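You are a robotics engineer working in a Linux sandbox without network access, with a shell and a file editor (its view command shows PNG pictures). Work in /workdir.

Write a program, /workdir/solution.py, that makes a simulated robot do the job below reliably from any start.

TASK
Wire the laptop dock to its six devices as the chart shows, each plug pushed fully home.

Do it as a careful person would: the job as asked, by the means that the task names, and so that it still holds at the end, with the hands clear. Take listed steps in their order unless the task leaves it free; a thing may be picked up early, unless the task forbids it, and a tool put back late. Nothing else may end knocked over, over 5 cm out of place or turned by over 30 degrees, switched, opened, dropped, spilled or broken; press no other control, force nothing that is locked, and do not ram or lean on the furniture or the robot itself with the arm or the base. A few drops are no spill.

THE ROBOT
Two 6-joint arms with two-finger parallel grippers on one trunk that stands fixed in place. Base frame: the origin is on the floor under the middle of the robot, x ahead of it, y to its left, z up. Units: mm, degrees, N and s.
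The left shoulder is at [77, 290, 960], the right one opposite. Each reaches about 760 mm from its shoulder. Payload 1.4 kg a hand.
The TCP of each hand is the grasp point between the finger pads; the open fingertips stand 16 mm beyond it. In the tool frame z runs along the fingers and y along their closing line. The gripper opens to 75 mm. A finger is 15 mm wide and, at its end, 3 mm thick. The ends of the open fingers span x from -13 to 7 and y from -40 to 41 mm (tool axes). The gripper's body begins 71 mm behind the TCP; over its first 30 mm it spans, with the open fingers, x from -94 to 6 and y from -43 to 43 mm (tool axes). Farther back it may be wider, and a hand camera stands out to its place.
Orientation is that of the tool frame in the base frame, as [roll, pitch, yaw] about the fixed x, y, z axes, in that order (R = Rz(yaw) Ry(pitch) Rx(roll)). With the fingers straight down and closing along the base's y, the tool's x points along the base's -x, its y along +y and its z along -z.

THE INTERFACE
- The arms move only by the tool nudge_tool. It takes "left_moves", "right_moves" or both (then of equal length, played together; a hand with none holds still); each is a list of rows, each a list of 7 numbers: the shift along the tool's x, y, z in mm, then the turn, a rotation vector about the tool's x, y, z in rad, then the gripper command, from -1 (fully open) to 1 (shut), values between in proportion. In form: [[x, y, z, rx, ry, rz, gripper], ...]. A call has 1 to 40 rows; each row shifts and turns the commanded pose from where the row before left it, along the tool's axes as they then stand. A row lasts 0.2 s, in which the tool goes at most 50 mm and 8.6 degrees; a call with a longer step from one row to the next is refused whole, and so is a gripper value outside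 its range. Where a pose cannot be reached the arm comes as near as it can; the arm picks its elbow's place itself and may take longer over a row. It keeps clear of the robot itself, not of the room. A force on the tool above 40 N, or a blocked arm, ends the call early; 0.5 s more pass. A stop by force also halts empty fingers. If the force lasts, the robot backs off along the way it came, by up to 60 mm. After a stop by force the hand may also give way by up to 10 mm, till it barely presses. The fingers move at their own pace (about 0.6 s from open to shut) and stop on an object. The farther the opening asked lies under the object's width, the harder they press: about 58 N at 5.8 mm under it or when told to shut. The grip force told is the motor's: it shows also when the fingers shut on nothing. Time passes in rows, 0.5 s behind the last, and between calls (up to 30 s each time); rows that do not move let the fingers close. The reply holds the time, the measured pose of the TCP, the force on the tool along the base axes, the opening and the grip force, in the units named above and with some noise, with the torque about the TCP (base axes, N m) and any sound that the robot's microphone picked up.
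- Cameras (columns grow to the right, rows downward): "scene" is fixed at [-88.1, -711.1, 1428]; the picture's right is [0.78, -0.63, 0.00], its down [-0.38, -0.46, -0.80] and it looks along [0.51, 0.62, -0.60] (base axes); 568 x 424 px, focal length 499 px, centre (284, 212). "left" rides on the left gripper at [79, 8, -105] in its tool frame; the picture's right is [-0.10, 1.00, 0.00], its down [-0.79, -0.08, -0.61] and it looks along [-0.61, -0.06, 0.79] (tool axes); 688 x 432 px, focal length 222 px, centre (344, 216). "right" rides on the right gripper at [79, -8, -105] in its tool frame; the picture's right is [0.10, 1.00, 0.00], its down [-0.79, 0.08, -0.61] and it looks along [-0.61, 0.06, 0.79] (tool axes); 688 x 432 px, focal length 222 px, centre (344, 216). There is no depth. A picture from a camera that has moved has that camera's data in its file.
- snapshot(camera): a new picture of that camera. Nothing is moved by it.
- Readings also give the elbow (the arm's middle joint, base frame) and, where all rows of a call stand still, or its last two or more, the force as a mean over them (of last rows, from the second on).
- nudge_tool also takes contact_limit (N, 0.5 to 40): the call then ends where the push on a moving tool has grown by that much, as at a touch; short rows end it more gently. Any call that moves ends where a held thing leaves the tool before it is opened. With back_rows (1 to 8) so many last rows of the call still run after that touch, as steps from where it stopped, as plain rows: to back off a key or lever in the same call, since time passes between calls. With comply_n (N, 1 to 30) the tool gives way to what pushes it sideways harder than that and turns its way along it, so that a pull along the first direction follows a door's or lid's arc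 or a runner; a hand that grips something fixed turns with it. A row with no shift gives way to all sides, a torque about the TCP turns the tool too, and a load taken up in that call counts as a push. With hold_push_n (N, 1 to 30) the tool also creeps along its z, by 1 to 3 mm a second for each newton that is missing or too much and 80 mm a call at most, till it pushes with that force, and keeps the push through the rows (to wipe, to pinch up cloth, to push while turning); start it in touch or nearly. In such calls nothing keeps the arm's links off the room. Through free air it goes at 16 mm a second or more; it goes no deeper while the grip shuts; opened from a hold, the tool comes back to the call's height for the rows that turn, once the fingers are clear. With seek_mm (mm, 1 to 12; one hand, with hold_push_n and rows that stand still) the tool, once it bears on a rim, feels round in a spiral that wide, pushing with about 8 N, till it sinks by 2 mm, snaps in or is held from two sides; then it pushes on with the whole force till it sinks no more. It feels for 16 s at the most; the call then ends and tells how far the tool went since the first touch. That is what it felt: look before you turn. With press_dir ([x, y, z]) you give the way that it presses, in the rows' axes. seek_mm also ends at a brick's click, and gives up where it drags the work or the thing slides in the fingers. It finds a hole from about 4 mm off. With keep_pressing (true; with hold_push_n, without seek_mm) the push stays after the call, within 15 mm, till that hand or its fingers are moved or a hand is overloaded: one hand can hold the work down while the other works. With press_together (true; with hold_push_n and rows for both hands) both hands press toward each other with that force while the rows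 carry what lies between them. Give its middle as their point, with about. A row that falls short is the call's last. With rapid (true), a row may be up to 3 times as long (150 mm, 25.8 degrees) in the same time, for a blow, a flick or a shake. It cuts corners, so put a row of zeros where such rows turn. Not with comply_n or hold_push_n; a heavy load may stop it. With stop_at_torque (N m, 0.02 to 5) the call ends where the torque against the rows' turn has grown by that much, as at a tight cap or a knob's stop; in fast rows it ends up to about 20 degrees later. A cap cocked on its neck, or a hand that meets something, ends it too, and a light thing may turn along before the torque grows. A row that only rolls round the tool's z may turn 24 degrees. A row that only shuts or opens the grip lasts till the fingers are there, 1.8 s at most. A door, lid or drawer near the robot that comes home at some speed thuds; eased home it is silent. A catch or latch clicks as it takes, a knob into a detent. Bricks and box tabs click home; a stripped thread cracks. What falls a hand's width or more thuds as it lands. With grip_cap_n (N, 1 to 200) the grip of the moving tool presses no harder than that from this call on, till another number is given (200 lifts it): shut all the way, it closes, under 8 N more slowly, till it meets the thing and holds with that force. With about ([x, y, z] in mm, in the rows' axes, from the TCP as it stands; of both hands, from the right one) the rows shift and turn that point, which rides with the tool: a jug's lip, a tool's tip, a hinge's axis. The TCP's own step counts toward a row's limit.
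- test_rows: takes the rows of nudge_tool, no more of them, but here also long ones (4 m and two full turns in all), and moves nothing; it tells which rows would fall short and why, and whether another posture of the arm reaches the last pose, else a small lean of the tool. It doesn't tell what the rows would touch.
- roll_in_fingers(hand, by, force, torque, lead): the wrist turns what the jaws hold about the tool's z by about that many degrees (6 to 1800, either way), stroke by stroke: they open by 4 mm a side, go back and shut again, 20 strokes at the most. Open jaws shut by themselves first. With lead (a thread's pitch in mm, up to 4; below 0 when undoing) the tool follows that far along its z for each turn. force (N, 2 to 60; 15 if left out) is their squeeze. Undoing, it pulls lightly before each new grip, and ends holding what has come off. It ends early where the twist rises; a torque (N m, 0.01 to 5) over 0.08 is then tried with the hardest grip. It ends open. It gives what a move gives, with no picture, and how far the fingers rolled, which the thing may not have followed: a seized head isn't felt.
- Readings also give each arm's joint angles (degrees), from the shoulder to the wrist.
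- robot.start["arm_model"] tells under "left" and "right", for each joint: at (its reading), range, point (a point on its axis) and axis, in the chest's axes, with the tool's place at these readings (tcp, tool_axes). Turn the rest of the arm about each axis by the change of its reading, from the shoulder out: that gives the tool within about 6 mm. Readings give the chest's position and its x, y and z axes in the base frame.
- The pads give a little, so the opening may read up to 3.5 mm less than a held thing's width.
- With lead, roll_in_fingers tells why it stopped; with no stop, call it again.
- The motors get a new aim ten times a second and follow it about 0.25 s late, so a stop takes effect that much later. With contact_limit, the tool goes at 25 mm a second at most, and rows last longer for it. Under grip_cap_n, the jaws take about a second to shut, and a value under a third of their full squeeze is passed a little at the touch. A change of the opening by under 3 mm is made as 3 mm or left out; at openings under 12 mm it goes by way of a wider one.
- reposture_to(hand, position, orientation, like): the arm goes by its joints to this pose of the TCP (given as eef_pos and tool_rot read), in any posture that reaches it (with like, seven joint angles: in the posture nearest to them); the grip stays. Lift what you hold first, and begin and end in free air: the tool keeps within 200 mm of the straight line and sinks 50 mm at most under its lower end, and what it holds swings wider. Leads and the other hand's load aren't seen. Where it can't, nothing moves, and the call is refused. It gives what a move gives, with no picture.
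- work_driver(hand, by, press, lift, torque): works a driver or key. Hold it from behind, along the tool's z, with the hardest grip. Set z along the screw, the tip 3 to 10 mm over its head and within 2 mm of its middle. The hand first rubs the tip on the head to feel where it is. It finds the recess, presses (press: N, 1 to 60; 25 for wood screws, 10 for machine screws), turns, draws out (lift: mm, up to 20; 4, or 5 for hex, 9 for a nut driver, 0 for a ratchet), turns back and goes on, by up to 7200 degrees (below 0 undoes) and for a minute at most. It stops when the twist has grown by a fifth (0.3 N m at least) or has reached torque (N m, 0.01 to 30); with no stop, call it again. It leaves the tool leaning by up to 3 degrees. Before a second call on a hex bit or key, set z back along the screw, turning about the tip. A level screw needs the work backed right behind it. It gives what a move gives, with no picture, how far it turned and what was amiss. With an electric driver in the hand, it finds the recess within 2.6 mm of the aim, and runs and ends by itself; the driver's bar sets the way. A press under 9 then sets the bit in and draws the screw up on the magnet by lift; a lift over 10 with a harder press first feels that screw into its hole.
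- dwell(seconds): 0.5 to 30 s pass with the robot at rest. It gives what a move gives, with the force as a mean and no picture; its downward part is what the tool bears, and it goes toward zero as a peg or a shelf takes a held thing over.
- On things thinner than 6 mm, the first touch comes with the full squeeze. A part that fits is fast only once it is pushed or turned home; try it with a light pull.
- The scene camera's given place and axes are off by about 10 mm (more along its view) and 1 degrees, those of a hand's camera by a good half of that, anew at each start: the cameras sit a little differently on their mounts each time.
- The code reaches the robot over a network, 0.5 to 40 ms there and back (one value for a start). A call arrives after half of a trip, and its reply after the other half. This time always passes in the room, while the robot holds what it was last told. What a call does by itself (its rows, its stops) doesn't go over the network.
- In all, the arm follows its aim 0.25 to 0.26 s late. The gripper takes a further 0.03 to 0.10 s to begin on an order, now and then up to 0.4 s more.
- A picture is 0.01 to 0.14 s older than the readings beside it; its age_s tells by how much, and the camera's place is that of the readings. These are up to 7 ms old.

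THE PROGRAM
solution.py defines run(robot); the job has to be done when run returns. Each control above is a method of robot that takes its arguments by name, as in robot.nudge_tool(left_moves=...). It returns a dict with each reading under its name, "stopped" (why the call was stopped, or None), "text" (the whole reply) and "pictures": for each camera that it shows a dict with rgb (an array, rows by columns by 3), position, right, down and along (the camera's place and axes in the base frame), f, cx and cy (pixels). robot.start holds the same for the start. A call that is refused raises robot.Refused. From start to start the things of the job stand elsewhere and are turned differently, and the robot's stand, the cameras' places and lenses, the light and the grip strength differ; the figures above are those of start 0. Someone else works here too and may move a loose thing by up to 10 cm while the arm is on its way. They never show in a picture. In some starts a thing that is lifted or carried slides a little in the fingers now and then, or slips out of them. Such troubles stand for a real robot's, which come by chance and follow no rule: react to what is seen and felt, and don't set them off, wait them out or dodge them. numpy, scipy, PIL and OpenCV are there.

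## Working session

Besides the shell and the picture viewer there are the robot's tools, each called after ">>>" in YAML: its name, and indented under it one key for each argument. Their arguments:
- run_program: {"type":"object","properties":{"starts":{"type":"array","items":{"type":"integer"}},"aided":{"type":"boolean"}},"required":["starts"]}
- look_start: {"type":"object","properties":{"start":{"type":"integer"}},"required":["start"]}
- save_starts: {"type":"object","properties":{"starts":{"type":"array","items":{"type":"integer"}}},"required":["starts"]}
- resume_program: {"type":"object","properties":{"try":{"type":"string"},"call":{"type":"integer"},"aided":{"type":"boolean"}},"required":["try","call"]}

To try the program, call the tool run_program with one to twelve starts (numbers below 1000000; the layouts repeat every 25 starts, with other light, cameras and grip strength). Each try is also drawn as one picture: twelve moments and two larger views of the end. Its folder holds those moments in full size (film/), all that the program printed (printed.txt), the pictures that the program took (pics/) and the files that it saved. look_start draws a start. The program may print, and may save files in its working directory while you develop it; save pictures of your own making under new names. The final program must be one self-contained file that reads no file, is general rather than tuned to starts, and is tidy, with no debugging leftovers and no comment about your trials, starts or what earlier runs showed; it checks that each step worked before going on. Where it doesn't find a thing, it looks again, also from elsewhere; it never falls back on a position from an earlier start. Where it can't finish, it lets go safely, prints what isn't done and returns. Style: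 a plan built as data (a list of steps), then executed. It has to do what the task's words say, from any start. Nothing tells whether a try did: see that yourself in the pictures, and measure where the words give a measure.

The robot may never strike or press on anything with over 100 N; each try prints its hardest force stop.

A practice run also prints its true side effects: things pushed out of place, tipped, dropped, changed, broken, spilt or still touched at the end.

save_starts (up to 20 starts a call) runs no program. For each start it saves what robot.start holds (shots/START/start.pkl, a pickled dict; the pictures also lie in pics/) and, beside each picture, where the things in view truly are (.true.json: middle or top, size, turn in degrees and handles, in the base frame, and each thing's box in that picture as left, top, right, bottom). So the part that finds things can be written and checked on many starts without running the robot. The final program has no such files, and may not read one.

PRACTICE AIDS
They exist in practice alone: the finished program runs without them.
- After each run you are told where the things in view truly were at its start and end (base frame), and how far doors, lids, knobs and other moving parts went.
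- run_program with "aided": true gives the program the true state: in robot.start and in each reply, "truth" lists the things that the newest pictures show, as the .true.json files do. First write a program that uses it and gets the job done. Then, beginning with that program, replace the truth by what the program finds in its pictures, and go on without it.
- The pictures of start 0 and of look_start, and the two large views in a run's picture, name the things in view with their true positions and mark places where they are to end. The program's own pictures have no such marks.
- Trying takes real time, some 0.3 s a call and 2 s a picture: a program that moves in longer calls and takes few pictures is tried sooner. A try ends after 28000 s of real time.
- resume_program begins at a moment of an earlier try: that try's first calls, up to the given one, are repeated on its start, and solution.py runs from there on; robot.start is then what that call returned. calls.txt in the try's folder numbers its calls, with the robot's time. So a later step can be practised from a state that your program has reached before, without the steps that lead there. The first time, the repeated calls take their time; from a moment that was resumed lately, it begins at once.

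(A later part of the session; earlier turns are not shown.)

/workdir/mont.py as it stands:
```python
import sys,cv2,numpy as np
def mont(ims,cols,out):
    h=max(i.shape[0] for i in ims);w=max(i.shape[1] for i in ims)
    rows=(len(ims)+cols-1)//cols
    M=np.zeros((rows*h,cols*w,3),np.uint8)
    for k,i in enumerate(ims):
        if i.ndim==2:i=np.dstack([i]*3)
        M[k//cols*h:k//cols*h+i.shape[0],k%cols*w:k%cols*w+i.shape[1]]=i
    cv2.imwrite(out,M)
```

>>> run_program:
  starts: [0,1,3,4,5,6,7,9,11,12,13,14]
  aided: true

```text
start 0: the program ran to its end; ended at 1761 s after 1020 calls; force stops 1, the hardest at 40 N; side effects: none; picture: runs/019_start0/film.png
truly, at the start (base frame, mm): black lead middle [385.0, 78.0, 743.0]; black plug middle [402.0, 264.0, 745.0], turned -5.0 degrees; black plug middle [367.0, -107.0, 745.0], turned 175.0 degrees; yellow lead middle [457.0, -241.0, 744.0]; yellow plug middle [511.0, -61.0, 746.0], turned -17.0 degrees; yellow plug middle [403.0, -422.0, 746.0], turned 164.0 degrees; blue lead middle [471.0, 129.0, 743.0]; blue plug middle [477.0, 316.0, 744.0], turned -2.0 degrees; blue plug middle [464.0, -58.0, 744.0], turned 178.0 degrees; white lead middle [498.0, -359.0, 743.0]; white plug middle [528.0, -175.0, 744.0], turned -9.0 degrees; white plug middle [469.0, -544.0, 744.0], turned 171.0 degrees; red lead middle [464.0, 212.0, 747.0]; red plug middle [499.0, 394.0, 745.0], turned -9.0 degrees; red plug middle [440.0, 27.0, 745.0], turned 171.0 degrees; green lead middle [436.0, -305.0, 743.0]
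truly, at the end (base frame, mm): black lead middle [466.0, 152.0, 761.0]; black plug middle [546.0, 275.0, 771.0], turned -89.0 degrees; black plug middle [546.0, 32.0, 771.0], turned -91.0 degrees; yellow lead middle [512.0, -14.0, 775.0]; yellow plug middle [548.0, 148.0, 778.0], turned -180.0 degrees; yellow plug middle [541.0, -124.0, 753.0], turned -19.0 degrees; blue lead middle [457.0, 39.0, 753.0]; blue plug middle [546.0, 105.0, 771.0], turned -92.0 degrees; blue plug middle [546.0, -58.0, 770.0], turned -88.0 degrees; white lead middle [456.0, -198.0, 755.0]; white plug middle [545.0, -105.0, 770.0], turned -79.0 degrees; white plug middle [546.0, -267.0, 771.0], turned -82.0 degrees; red lead middle [490.0, -251.0, 776.0]; red plug middle [546.0, -148.0, 772.0], turned -90.0 degrees; red plug middle [592.0, -380.0, 796.0], turned -111.0 degrees; green lead middle [511.0, -278.0, 772.0]
Not done: the yellow lead isn't home in the router (the yellow plug didn't snap into the router).
Not done: the yellow lead isn't home in the dock (the yellow plug doesn't find its hole).
Not done: the red lead isn't home in the screen (a red plug isn't in sight).

start 1: the program ran to its end; ended at 659 s after 404 calls; force stops 0; side effects: none; picture: runs/019_start1/film.png
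truly, at the start (base frame, mm): black lead middle [439.0, 255.0, 743.0]; black plug middle [380.0, 431.0, 745.0], turned 18.0 degrees; black plug middle [497.0, 78.0, 745.0], turned -162.0 degrees; yellow lead middle [379.0, -366.0, 743.0]; yellow plug middle [379.0, -177.0, 746.0], turned 0.0 degrees; yellow plug middle [379.0, -556.0, 746.0], turned -180.0 degrees; blue lead middle [431.0, 110.0, 743.0]; blue plug middle [431.0, 297.0, 745.0], turned 0.0 degrees; blue plug middle [430.0, -77.0, 744.0], turned 180.0 degrees; white lead middle [420.0, -338.0, 743.0]; white plug middle [419.0, -151.0, 744.0], turned 0.0 degrees; white plug middle [421.0, -525.0, 744.0], turned -180.0 degrees; red lead middle [329.0, 136.0, 743.0]; red plug middle [348.0, 321.0, 745.0], turned -6.0 degrees; red plug middle [310.0, -49.0, 745.0], turned 174.0 degrees; green lead middle [334.0, -335.0, 743.0]
truly, at the end (base frame, mm): black lead middle [418.0, 159.0, 756.0]; black plug middle [496.0, 275.0, 771.0], turned -90.0 degrees; black plug middle [496.0, 32.0, 771.0], turned -91.0 degrees; yellow lead middle [409.0, 94.0, 755.0]; yellow plug middle [499.0, 192.0, 771.0], turned -89.0 degrees; yellow plug middle [499.0, -13.0, 771.0], turned -90.0 degrees; blue lead middle [402.0, 37.0, 756.0]; blue plug middle [497.0, 105.0, 772.0], turned -90.0 degrees; blue plug middle [496.0, -58.0, 770.0], turned -91.0 degrees; white lead middle [405.0, -183.0, 755.0]; white plug middle [497.0, -103.0, 771.0], turned -90.0 degrees; white plug middle [496.0, -265.0, 771.0], turned -88.0 degrees; red lead middle [412.0, -238.0, 761.0]; red plug middle [496.0, -148.0, 771.0], turned -89.0 degrees; red plug middle [496.0, -350.0, 771.0], turned -91.0 degrees; green lead middle [419.0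, -306.0, 759.0]

start 3: the program ran to its end; ended at 770 s after 480 calls; force stops 0; side effects: none; picture: runs/019_start3/film.png
truly, at the start (base frame, mm): black lead middle [431.0, 98.0, 744.0]; black plug middle [473.0, 281.0, 745.0], turned -11.0 degrees; black plug middle [372.0, -78.0, 745.0], turned 159.0 degrees; yellow lead middle [462.0, -441.0, 746.0]; yellow plug middle [444.0, -255.0, 746.0], turned 5.0 degrees; yellow plug middle [480.0, -627.0, 746.0], turned -177.0 degrees; blue lead middle [509.0, -11.0, 743.0]; blue plug middle [480.0, 174.0, 744.0], turned 9.0 degrees; blue plug middle [538.0, -196.0, 744.0], turned -171.0 degrees; white lead middle [460.0, -382.0, 744.0]; white plug middle [460.0, -197.0, 744.0], turned 0.0 degrees; white plug middle [447.0, -565.0, 744.0], turned 174.0 degrees; red lead middle [409.0, 48.0, 743.0]; red plug middle [405.0, 233.0, 745.0], turned 1.0 degrees; red plug middle [413.0, -138.0, 745.0], turned -179.0 degrees; green lead middle [469.0, -491.0, 747.0]
truly, at the end (base frame, mm): black lead middle [465.0, 53.0, 757.0]; black plug middle [546.0, 175.0, 771.0], turned -90.0 degrees; black plug middle [546.0, -68.0, 771.0], turned -90.0 degrees; yellow lead middle [458.0, -21.0, 757.0]; yellow plug middle [549.0, 92.0, 771.0], turned -90.0 degrees; yellow plug middle [549.0, -113.0, 771.0], turned -90.0 degrees; blue lead middle [470.0, -45.0, 757.0]; blue plug middle [547.0, 5.0, 771.0], turned -91.0 degrees; blue plug middle [547.0, -157.0, 771.0], turned -91.0 degrees; white lead middle [456.0, -287.0, 755.0]; white plug middle [546.0, -202.0, 771.0], turned -92.0 degrees; white plug middle [546.0, -366.0, 771.0], turned -85.0 degrees; red lead middle [460.0, -335.0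, 760.0]; red plug middle [546.0, -248.0, 771.0], turned -90.0 degrees; red plug middle [544.0, -450.0, 771.0], turned -93.0 degrees; green lead middle [470.0, -406.0, 760.0]

start 4: the program ran to its end; ended at 269 s after 163 calls; force stops 0; side effects: rig yellow lead a is still touched; picture: runs/019_start4/film.png
truly, at the start (base frame, mm): black lead middle [446.0, 203.0, 743.0]; black plug middle [440.0, 390.0, 745.0], turned 2.0 degrees; black plug middle [452.0, 17.0, 745.0], turned -178.0 degrees; yellow lead middle [439.0, -338.0, 743.0]; yellow plug middle [415.0, -150.0, 746.0], turned 7.0 degrees; yellow plug middle [463.0, -526.0, 746.0], turned -173.0 degrees; blue lead middle [516.0, 120.0, 743.0]; blue plug middle [535.0, 306.0, 744.0], turned -6.0 degrees; blue plug middle [497.0, -66.0, 744.0], turned 174.0 degrees; white lead middle [486.0, -332.0, 743.0]; white plug middle [470.0, -146.0, 744.0], turned 5.0 degrees; white plug middle [503.0, -518.0, 744.0], turned -175.0 degrees; red lead middle [381.0, 142.0, 743.0]; red plug middle [396.0, 327.0, 745.0], turned -5.0 degrees; red plug middle [366.0, -44.0, 745.0], turned 175.0 degrees; green lead middle [398.0, -293.0, 743.0]
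truly, at the end (base frame, mm): black lead middle [450.0, 161.0, 751.0]; black plug middle [439.0, 344.0, 745.0], turned -5.0 degrees; black plug middle [546.0, 32.0, 771.0], turned -90.0 degrees; yellow lead middle [420.0, -205.0, 743.0]; yellow plug middle [445.0, -23.0, 747.0], turned -21.0 degrees; yellow plug middle [448.0, -392.0, 746.0], turned -166.0 degrees; blue lead middle [479.0, 77.0, 749.0]; blue plug middle [520.0, 253.0, 744.0], turned -20.0 degrees; blue plug middle [547.0, -58.0, 771.0], turned -91.0 degrees; white lead middle [465.0, -231.0, 748.0]; white plug middle [546.0, -103.0, 770.0], turned -90.0 degrees; white plug middle [485.0, -412.0, 744.0], turned -157.0 degrees; red lead middle [381.0, 142.0, 743.0]; red plug middle [396.0, 327.0, 745.0], turned -5.0 degrees; red plug middle [366.0, -44.0, 745.0], turned 175.0 degrees; green lead middle [435.0, -300.0, 749.0]
Stopped: it is out of the left arm's reach.
Not done: the black lead isn't home in the power supply (its plug wasn't reached).
Not done: the yellow lead isn't home in the router (it is out of the left arm's reach).
Not done: the yellow lead isn't home in the dock (its plug wasn't reached).
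Not done: the blue lead isn't home in the backup drive (its plug wasn't reached).
Not done: the white lead isn't home in the card reader (its plug wasn't reached).
Not done: the red lead isn't home in the dock (its plug wasn't reached).
Not done: the red lead isn't home in the screen (its plug wasn't reached).
Not done: the green lead isn't home in the speaker (its plug wasn't reached).

start 5: the program ran to its end; ended at 1046 s after 620 calls; force stops 7, the hardest at 91 N; side effects: none; picture: runs/019_start5/film.png
truly, at the start (base frame, mm): black lead middle [323.0, 179.0, 743.0]; black plug middle [355.0, 363.0, 745.0], turned -10.0 degrees; black plug middle [290.0, -4.0, 745.0], turned 170.0 degrees; yellow lead middle [372.0, -353.0, 743.0]; yellow plug middle [397.0, -165.0, 746.0], turned -8.0 degrees; yellow plug middle [347.0, -541.0, 746.0], turned 172.0 degrees; blue lead middle [380.0, 94.0, 743.0]; blue plug middle [380.0, 281.0, 744.0], turned 0.0 degrees; blue plug middle [378.0, -92.0, 745.0], turned 179.0 degrees; white lead middle [423.0, -286.0, 743.0]; white plug middle [418.0, -100.0, 744.0], turned 2.0 degrees; white plug middle [428.0, -473.0, 744.0], turned -178.0 degrees; red lead middle [386.0, 16.0, 744.0]; red plug middle [433.0, 196.0, 745.0], turned -14.0 degrees; red plug middle [337.0, -163.0, 745.0], turned 165.0 degrees; green lead middle [272.0, -384.0, 743.0]
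truly, at the end (base frame, mm): black lead middle [366.0, 108.0, 756.0]; black plug middle [445.0, 224.0, 771.0], turned -89.0 degrees; black plug middle [446.0, -17.0, 771.0], turned -91.0 degrees; yellow lead middle [359.0, 31.0, 756.0]; yellow plug middle [449.0, 142.0, 771.0], turned -90.0 degrees; yellow plug middle [449.0, -63.0, 771.0], turned -89.0 degrees; blue lead middle [374.0, 9.0, 757.0]; blue plug middle [447.0, 55.0, 771.0], turned -92.0 degrees; blue plug middle [447.0, -108.0, 771.0], turned -91.0 degrees; white lead middle [438.0, 5.0, 770.0]; white plug middle [445.0, -151.0, 771.0], turned -101.0 degrees; white plug middle [446.0, 186.0, 744.0], turned 8.0 degrees; red lead middle [357.0, -291.0, 756.0]; red plug middle [446.0, -198.0, 771.0], turned -89.0 degrees; red plug middle [446.0, -400.0, 771.0], turned -90.0 degrees; green lead middle [368.0, -360.0, 755.0]
Not done: the white lead isn't home in the card reader (no good hold on the white plug was found).

start 6: the program ran to its end; ended at 1376 s after 835 calls; force stops 2, the hardest at 49 N; side effects: none; picture: runs/019_start6/film.png
truly, at the start (base frame, mm): black lead middle [418.0, 172.0, 748.0]; black plug middle [438.0, 356.0, 746.0], turned -5.0 degrees; black plug middle [406.0, -15.0, 745.0], turned 176.0 degrees; yellow lead middle [481.0, -270.0, 743.0]; yellow plug middle [490.0, -81.0, 746.0], turned -3.0 degrees; yellow plug middle [472.0, -460.0, 746.0], turned 177.0 degrees; blue lead middle [448.0, 114.0, 743.0]; blue plug middle [439.0, 302.0, 744.0], turned 3.0 degrees; blue plug middle [454.0, -72.0, 744.0], turned -178.0 degrees; white lead middle [447.0, -377.0, 743.0]; white plug middle [439.0, -190.0, 744.0], turned 3.0 degrees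; white plug middle [459.0, -563.0, 744.0], turned -176.0 degrees; red lead middle [396.0, 57.0, 743.0]; red plug middle [462.0, 230.0, 746.0], turned -22.0 degrees; red plug middle [333.0, -117.0, 745.0], turned 160.0 degrees; green lead middle [347.0, -331.0, 743.0]
truly, at the end (base frame, mm): black lead middle [417.0, 97.0, 758.0]; black plug middle [496.0, -18.0, 771.0], turned 89.0 degrees; black plug middle [496.0, 225.0, 771.0], turned -130.0 degrees; yellow lead middle [403.0, 14.0, 753.0]; yellow plug middle [493.0, 141.0, 772.0], turned -87.0 degrees; yellow plug middle [407.0, -171.0, 746.0], turned -167.0 degrees; blue lead middle [417.0, 34.0, 744.0]; blue plug middle [437.0, 215.0, 744.0], turned -13.0 degrees; blue plug middle [483.0, -114.0, 744.0], turned -95.0 degrees; white lead middle [414.0, -281.0, 749.0]; white plug middle [496.0, -154.0, 771.0], turned -82.0 degrees; white plug middle [441.0, -458.0, 744.0], turned -156.0 degrees; red lead middle [384.0, -112.0, 743.0]; red plug middle [422.0, 67.0, 746.0], turned -17.0 degrees; red plug middle [378.0, -297.0, 745.0], turned -174.0 degrees; green lead middle [371.0, -342.0, 752.0]
Not done: the yellow lead isn't home in the router (the yellow plug didn't snap into the router).
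Not done: the yellow lead isn't home in the dock (its plug wasn't reached).
Not done: the blue lead isn't home in the backup drive (its plug wasn't reached).
Not done: the blue lead isn't home in the dock (the blue plug didn't snap into the dock).
Not done: the white lead isn't home in the card reader (its plug wasn't reached).
Not done: the red lead isn't home in the dock (its plug wasn't reached).
Not done: the red lead isn't home in the screen (its plug wasn't reached).
Not done: the green lead isn't home in the speaker (its plug wasn't reached).

start 7: the program ran to its end; ended at 261 s after 158 calls; force stops 0; side effects: none; picture: runs/019_start7/film.png
truly, at the start (base frame, mm): black lead middle [340.0, 217.0, 743.0]; black plug middle [318.0, 403.0, 745.0], turned 7.0 degrees; black plug middle [361.0, 33.0, 745.0], turned -173.0 degrees; yellow lead middle [434.0, -343.0, 743.0]; yellow plug middle [429.0, -153.0, 746.0], turned 10.0 degrees; yellow plug middle [403.0, -529.0, 746.0], turned 168.0 degrees; blue lead middle [445.0, 87.0, 743.0]; blue plug middle [417.0, 271.0, 744.0], turned 9.0 degrees; blue plug middle [462.0, -98.0, 744.0], turned -179.0 degrees; white lead middle [494.0, -188.0, 743.0]; white plug middle [500.0, -1.0, 744.0], turned 1.0 degrees; white plug middle [486.0, -375.0, 744.0], turned 179.0 degrees; red lead middle [384.0, 137.0, 743.0]; red plug middle [393.0, 323.0, 745.0], turned -3.0 degrees; red plug middle [375.0, -49.0, 745.0], turned 177.0 degrees; green lead middle [330.0, -311.0, 743.0]
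truly, at the end (base frame, mm): black lead middle [382.0, 156.0, 751.0]; black plug middle [329.0, 334.0, 745.0], turned 12.0 degrees; black plug middle [496.0, 32.0, 771.0], turned -91.0 degrees; yellow lead middle [399.0, -240.0, 745.0]; yellow plug middle [419.0, -54.0, 747.0], turned -17.0 degrees; yellow plug middle [414.0, -428.0, 746.0], turned -169.0 degrees; blue lead middle [413.0, 80.0, 751.0]; blue plug middle [417.0, 264.0, 744.0], turned -6.0 degrees; blue plug middle [496.0, -57.0, 770.0], turned -94.0 degrees; white lead middle [417.0, -205.0, 748.0]; white plug middle [496.0, -103.0, 770.0], turned -88.0 degrees; white plug middle [483.0, -362.0, 744.0], turned -140.0 degrees; red lead middle [384.0, 137.0, 743.0]; red plug middle [393.0, 323.0, 745.0], turned -3.0 degrees; red plug middle [375.0, -49.0, 745.0], turned 177.0 degrees; green lead middle [375.0, -308.0, 750.0]
Stopped: it is out of the left arm's reach.
Not done: the black lead isn't home in the power supply (its plug wasn't reached).
Not done: the yellow lead isn't home in the router (stopped in row 5 (left hand): the held thing left the tool; the commanded pose is now the measured one).
Not done: the yellow lead isn't home in the dock (its plug wasn't reached).
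Not done: the blue lead isn't home in the backup drive (its plug wasn't reached).
Not done: the white lead isn't home in the card reader (its plug wasn't reached).
Not done: the red lead isn't home in the dock (its plug wasn't reached).
Not done: the red lead isn't home in the screen (its plug wasn't reached).
Not done: the green lead isn't home in the speaker (its plug wasn't reached).

start 9: the program ran to its end; ended at 1254 s after 803 calls; force stops 3, the hardest at 106 N; side effects: none; picture: runs/019_start9/film.png
truly, at the start (base frame, mm): black lead middle [248.0, 71.0, 748.0]; black plug middle [255.0, 257.0, 745.0], turned 2.0 degrees; black plug middle [268.0, -115.0, 745.0], turned -178.0 degrees; yellow lead middle [349.0, -304.0, 743.0]; yellow plug middle [345.0, -115.0, 746.0], turned 1.0 degrees; yellow plug middle [353.0, -494.0, 746.0], turned -179.0 degrees; blue lead middle [408.0, 201.0, 743.0]; blue plug middle [475.0, 374.0, 744.0], turned -19.0 degrees; blue plug middle [356.0, 20.0, 744.0], turned 161.0 degrees; white lead middle [375.0, -246.0, 745.0]; white plug middle [416.0, -72.0, 744.0], turned -20.0 degrees; white plug middle [288.0, -384.0, 744.0], turned 118.0 degrees; red lead middle [291.0, 146.0, 743.0]; red plug middle [320.0, 330.0, 745.0], turned -9.0 degrees; red plug middle [261.0, -38.0, 745.0], turned 171.0 degrees; green lead middle [394.0, -325.0, 745.0]
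truly, at the end (base frame, mm): black lead middle [364.0, 150.0, 762.0]; black plug middle [446.0, 274.0, 771.0], turned -89.0 degrees; black plug middle [446.0, 33.0, 771.0], turned -91.0 degrees; yellow lead middle [358.0, 79.0, 763.0]; yellow plug middle [449.0, 192.0, 771.0], turned -90.0 degrees; yellow plug middle [449.0, -13.0, 771.0], turned -90.0 degrees; blue lead middle [363.0, 53.0, 758.0]; blue plug middle [447.0, 105.0, 772.0], turned -90.0 degrees; blue plug middle [447.0, -57.0, 771.0], turned -92.0 degrees; white lead middle [362.0, -212.0, 758.0]; white plug middle [446.0, -103.0, 771.0], turned -87.0 degrees; white plug middle [422.0, -297.0, 751.0], turned -85.0 degrees; red lead middle [372.0, -347.0, 763.0]; red plug middle [445.0, -349.0, 771.0], turned -93.0 degrees; red plug middle [456.0, -381.0, 797.0], turned -39.0 degrees; green lead middle [374.0, -306.0, 755.0]
Not done: the white lead isn't home in the card reader (the white plug doesn't find its hole).
Not done: the red lead isn't home in the dock (the red plug isn't where it was).

start 11: the program ran to its end; ended at 689 s after 440 calls; force stops 0; side effects: none; picture: runs/019_start11/film.png
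truly, at the start (base frame, mm): black lead middle [273.0, 229.0, 743.0]; black plug middle [295.0, 414.0, 745.0], turned -7.0 degrees; black plug middle [250.0, 44.0, 745.0], turned 173.0 degrees; yellow lead middle [366.0, -207.0, 744.0]; yellow plug middle [393.0, -22.0, 746.0], turned -7.0 degrees; yellow plug middle [334.0, -391.0, 746.0], turned 167.0 degrees; blue lead middle [418.0, 289.0, 743.0]; blue plug middle [442.0, 475.0, 744.0], turned -7.0 degrees; blue plug middle [395.0, 104.0, 744.0], turned 173.0 degrees; white lead middle [391.0, -150.0, 743.0]; white plug middle [426.0, 34.0, 744.0], turned -10.0 degrees; white plug middle [376.0, -337.0, 744.0], turned -178.0 degrees; red lead middle [336.0, 299.0, 743.0]; red plug middle [317.0, 484.0, 745.0], turned 6.0 degrees; red plug middle [356.0, 114.0, 745.0], turned -174.0 degrees; green lead middle [339.0, -228.0, 743.0]
truly, at the end (base frame, mm): black lead middle [366.0, 256.0, 762.0]; black plug middle [446.0, 375.0, 771.0], turned -90.0 degrees; black plug middle [446.0, 132.0, 771.0], turned -90.0 degrees; yellow lead middle [385.0, -21.0, 757.0]; yellow plug middle [393.0, -19.0, 746.0], turned -14.0 degrees; yellow plug middle [449.0, 87.0, 771.0], turned -90.0 degrees; blue lead middle [378.0, 152.0, 756.0]; blue plug middle [447.0, 205.0, 771.0], turned -91.0 degrees; blue plug middle [447.0, 42.0, 771.0], turned -89.0 degrees; white lead middle [382.0, -110.0, 756.0]; white plug middle [446.0, -4.0, 770.0], turned -85.0 degrees; white plug middle [446.0, -166.0, 771.0], turned -88.0 degrees; red lead middle [361.0, -136.0, 767.0]; red plug middle [446.0, -48.0, 770.0], turned -89.0 degrees; red plug middle [446.0, -250.0, 771.0], turned -90.0 degrees; green lead middle [369.0, -207.0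, 757.0]
Not done: the yellow lead isn't home in the router (it is out of the left arm's reach).

start 12: the program ran to its end; ended at 392 s after 237 calls; force stops 0; side effects: none; picture: runs/019_start12/film.png
truly, at the start (base frame, mm): black lead middle [333.0, 272.0, 743.0]; black plug middle [353.0, 457.0, 745.0], turned -6.0 degrees; black plug middle [314.0, 87.0, 745.0], turned 174.0 degrees; yellow lead middle [402.0, -192.0, 744.0]; yellow plug middle [431.0, -8.0, 746.0], turned -12.0 degrees; yellow plug middle [354.0, -369.0, 746.0], turned 157.0 degrees; blue lead middle [418.0, 243.0, 746.0]; blue plug middle [421.0, 429.0, 744.0], turned -1.0 degrees; blue plug middle [417.0, 55.0, 744.0], turned 179.0 degrees; white lead middle [377.0, -264.0, 743.0]; white plug middle [382.0, -81.0, 744.0], turned -11.0 degrees; white plug middle [392.0, -449.0, 744.0], turned -179.0 degrees; red lead middle [402.0, 173.0, 743.0]; red plug middle [421.0, 358.0, 745.0], turned -6.0 degrees; red plug middle [382.0, -12.0, 745.0], turned 174.0 degrees; green lead middle [283.0, -120.0, 743.0]
truly, at the end (base frame, mm): black lead middle [354.0, 214.0, 751.0]; black plug middle [347.0, 397.0, 745.0], turned -5.0 degrees; black plug middle [446.0, 82.0, 771.0], turned -90.0 degrees; yellow lead middle [380.0, -189.0, 743.0]; yellow plug middle [380.0, -3.0, 746.0], turned -12.0 degrees; yellow plug middle [354.0, -370.0, 746.0], turned 157.0 degrees; blue lead middle [373.0, 128.0, 750.0]; blue plug middle [384.0, 309.0, 744.0], turned -9.0 degrees; blue plug middle [446.0, -8.0, 770.0], turned -90.0 degrees; white lead middle [351.0, -190.0, 745.0]; white plug middle [393.0, -32.0, 747.0], turned -67.0 degrees; white plug middle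 [381.0, -371.0, 744.0], turned -160.0 degrees; red lead middle [399.0, 171.0, 743.0]; red plug middle [420.0, 354.0, 745.0], turned -1.0 degrees; red plug middle [360.0, -8.0, 745.0], turned 162.0 degrees; green lead middle [315.0, -162.0, 750.0]
Stopped: row 8 steps farther than a row can; nothing moved.
Not done: the black lead isn't home in the power supply (its plug wasn't reached).
Not done: the yellow lead isn't home in the router (row 8 steps farther than a row can; nothing moved).
Not done: the yellow lead isn't home in the dock (its plug wasn't reached).
Not done: the blue lead isn't home in the backup drive (its plug wasn't reached).
Not done: the white lead isn't home in the card reader (its plug wasn't reached).
Not done: the red lead isn't home in the dock (the fingers didn't close on the red plug alone).
Not done: the red lead isn't home in the screen (its plug wasn't reached).
Not done: the green lead isn't home in the speaker (its plug wasn't reached).

start 13: the program ran to its end; ended at 289 s after 182 calls; force stops 16, the hardest at 65 N; side effects: rig green lead a is still touched; rig green lead is still touched; picture: runs/019_start13/film.png
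truly, at the start (base frame, mm): black lead middle [334.0, 185.0, 743.0]; black plug middle [351.0, 370.0, 745.0], turned -5.0 degrees; black plug middle [316.0, 0.0, 745.0], turned 175.0 degrees; yellow lead middle [468.0, -275.0, 743.0]; yellow plug middle [474.0, -86.0, 746.0], turned -2.0 degrees; yellow plug middle [457.0, -464.0, 746.0], turned 173.0 degrees; blue lead middle [437.0, 207.0, 743.0]; blue plug middle [420.0, 392.0, 744.0], turned 7.0 degrees; blue plug middle [467.0, 21.0, 744.0], turned -173.0 degrees; white lead middle [463.0, -194.0, 745.0]; white plug middle [432.0, -19.0, 744.0], turned 1.0 degrees; white plug middle [453.0, -360.0, 744.0], turned 154.0 degrees; red lead middle [474.0, 313.0, 743.0]; red plug middle [471.0, 499.0, 745.0], turned 1.0 degrees; red plug middle [477.0, 127.0, 745.0], turned -179.0 degrees; green lead middle [408.0, -298.0, 743.0]
truly, at the end (base frame, mm): black lead middle [368.0, 221.0, 750.0]; black plug middle [496.0, 133.0, 771.0], turned -90.0 degrees; yellow lead middle [470.0, -275.0, 743.0]; yellow plug middle [485.0, -86.0, 746.0], turned -5.0 degrees; yellow plug middle [457.0, -464.0, 746.0], turned 173.0 degrees; blue lead middle [410.0, 175.0, 749.0]; blue plug middle [497.0, 43.0, 771.0], turned -90.0 degrees; white lead middle [460.0, -108.0, 766.0]; white plug middle [496.0, -2.0, 771.0], turned -92.0 degrees; white plug middle [424.0, -267.0, 746.0], turned 152.0 degrees; red lead middle [474.0, 313.0, 743.0]; red plug middle [477.0, 127.0, 745.0], turned -179.0 degrees; green lead middle [432.0, -219.0, 750.0]; green plug middle [496.0, -93.0, 771.0], turned -90.0 degrees; green plug middle [409.0, -404.0, 747.0], turned -173.0 degrees; wiring chart middle [772.0, -24.0, 873.0], turned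 -90.0 degrees
Stopped: stopped in row 2 (right hand): the force on the tool passed its limit at 40 N (the readings are from after the stop); the commanded pose is now the measured one.
Not done: the black lead isn't home in the power supply (stopped in row 2 (right hand): the force on the tool passed its limit at 47 N (the readings are from after the stop); the commanded pose is now the measured one).
Not done: the yellow lead isn't home in the router (stopped in row 4 (right hand): the force on the tool passed its limit at 43 N (the readings are from after the stop); the commanded pose is now the measured one).
Not done: the yellow lead isn't home in the dock (stopped in row 4 (right hand): the force on the tool passed its limit at 52 N (the readings are from after the stop); the commanded pose is now the measured one).
Not done: the blue lead isn't home in the backup drive (stopped in row 2 (right hand): the force on the tool passed its limit at 40 N (the readings are from after the stop); the commanded pose is now the measured one).
Not done: the white lead isn't home in the card reader (stopped in row 2 (right hand): the force on the tool passed its limit at 40 N (the readings are from after the stop); the commanded pose is now the measured one).
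Not done: the red lead isn't home in the dock (stopped in row 3 (right hand): the force on the tool passed its limit at 51 N (the readings are from after the stop); the commanded pose is now the measured one).
Not done: the red lead isn't home in the screen (stopped in row 3 (right hand): the force on the tool passed its limit at 50 N (the readings are from after the stop); the commanded pose is now the measured one).
Not done: the green lead isn't home in the speaker (stopped in row 2 (right hand): the force on the tool passed its limit at 56 N (the readings are from after the stop); the commanded pose is now the measured one).

start 14: the program ran to its end; ended at 1218 s after 754 calls; force stops 1, the hardest at 53 N; side effects: rig blue lead a on the floor; rig blue lead b on the floor; picture: runs/019_start14/film.png
truly, at the start (base frame, mm): black lead middle [493.0, 341.0, 744.0]; black plug middle [441.0, 522.0, 745.0], turned 12.0 degrees; black plug middle [520.0, 158.0, 745.0], turned -168.0 degrees; yellow lead middle [440.0, -249.0, 743.0]; yellow plug middle [426.0, -60.0, 746.0], turned 5.0 degrees; yellow plug middle [456.0, -438.0, 746.0], turned -175.0 degrees; blue lead middle [495.0, 220.0, 743.0]; blue plug middle [506.0, 407.0, 744.0], turned -3.0 degrees; blue plug middle [484.0, 34.0, 744.0], turned 177.0 degrees; white lead middle [488.0, -219.0, 743.0]; white plug middle [477.0, -33.0, 744.0], turned 3.0 degrees; white plug middle [499.0, -406.0, 744.0], turned -177.0 degrees; red lead middle [420.0, 235.0, 743.0]; red plug middle [455.0, 418.0, 745.0], turned -11.0 degrees; red plug middle [385.0, 52.0, 745.0], turned 169.0 degrees; green lead middle [360.0, -164.0, 743.0]
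truly, at the end (base frame, mm): black lead middle [416.0, 166.0, 767.0]; black plug middle [428.0, 196.0, 754.0], turned -172.0 degrees; black plug middle [546.0, 133.0, 771.0], turned -91.0 degrees; yellow lead middle [480.0, 208.0, 785.0]; yellow plug middle [549.0, 88.0, 771.0], turned -92.0 degrees; yellow plug middle [549.0, 292.0, 771.0], turned -91.0 degrees; blue lead middle [175.0, 260.0, 13.0]; blue plug middle [216.0, 146.0, 9.0], turned -31.0 degrees; blue plug middle [164.0, 202.0, 4.0], turned -145.0 degrees; white lead middle [455.0, -75.0, 753.0]; white plug middle [546.0, -2.0, 770.0], turned -94.0 degrees; white plug middle [546.0, -166.0, 771.0], turned -87.0 degrees; red lead middle [458.0, -152.0, 754.0]; red plug middle [546.0, -48.0, 771.0], turned -89.0 degrees; red plug middle [546.0, -250.0, 771.0], turned -91.0 degrees; green lead middle [469.0, -209.0, 758.0]
Not done: the black lead isn't home in the power supply (the black plug isn't where it was).
Not done: the blue lead isn't home in the backup drive (its plug wasn't reached).
Not done: the blue lead isn't home in the dock (its plug wasn't reached).
```

```bash
cd /workdir; ls; wc -l src/*.py xdev.py dev.py sl.py; ls runs | tail -15
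```

```text
ba.pkl
ba.py
ba2.pkl
ba2.py
base.py
board.py
build.py
core.py
dev.py
dl.py
dl2.py
e1.py
e10.py
e11.py
e12.py
e13.py
e2.py
e3.py
e4.py
e5.py
e6.py
e7.py
e8.py
e9.py
f1.py
f2.py
f3.py
fg.pkl
fg.py
k1.py
k2.py
kin.py
mont.py
pics
pl1.py
pl2.py
q1.py
runs
s1.py
s10.py
s11.py
s12.py
s13.py
s14.py
s15.py
s2.py
s3.py
s4.py
s5.py
s6.py
s7.py
s8.py
s9.py
shots
sl.py
solution.py
src
start0
survey.pkl
t1.py
t2.py
t3.py
t4.py
t5.py
v
vis0.py
vis1.py
xdev.py
  246 src/a_geometry.py
  262 src/b_view.py
  289 src/c_arm.py
  455 src/d_job.py
   60 xdev.py
   65 dev.py
   25 sl.py
 1402 total
018_start3
018_start6
018_start7
019_start0
019_start1
019_start11
019_start12
019_start13
019_start14
019_start3
019_start4
019_start5
019_start6
019_start7
019_start9
```

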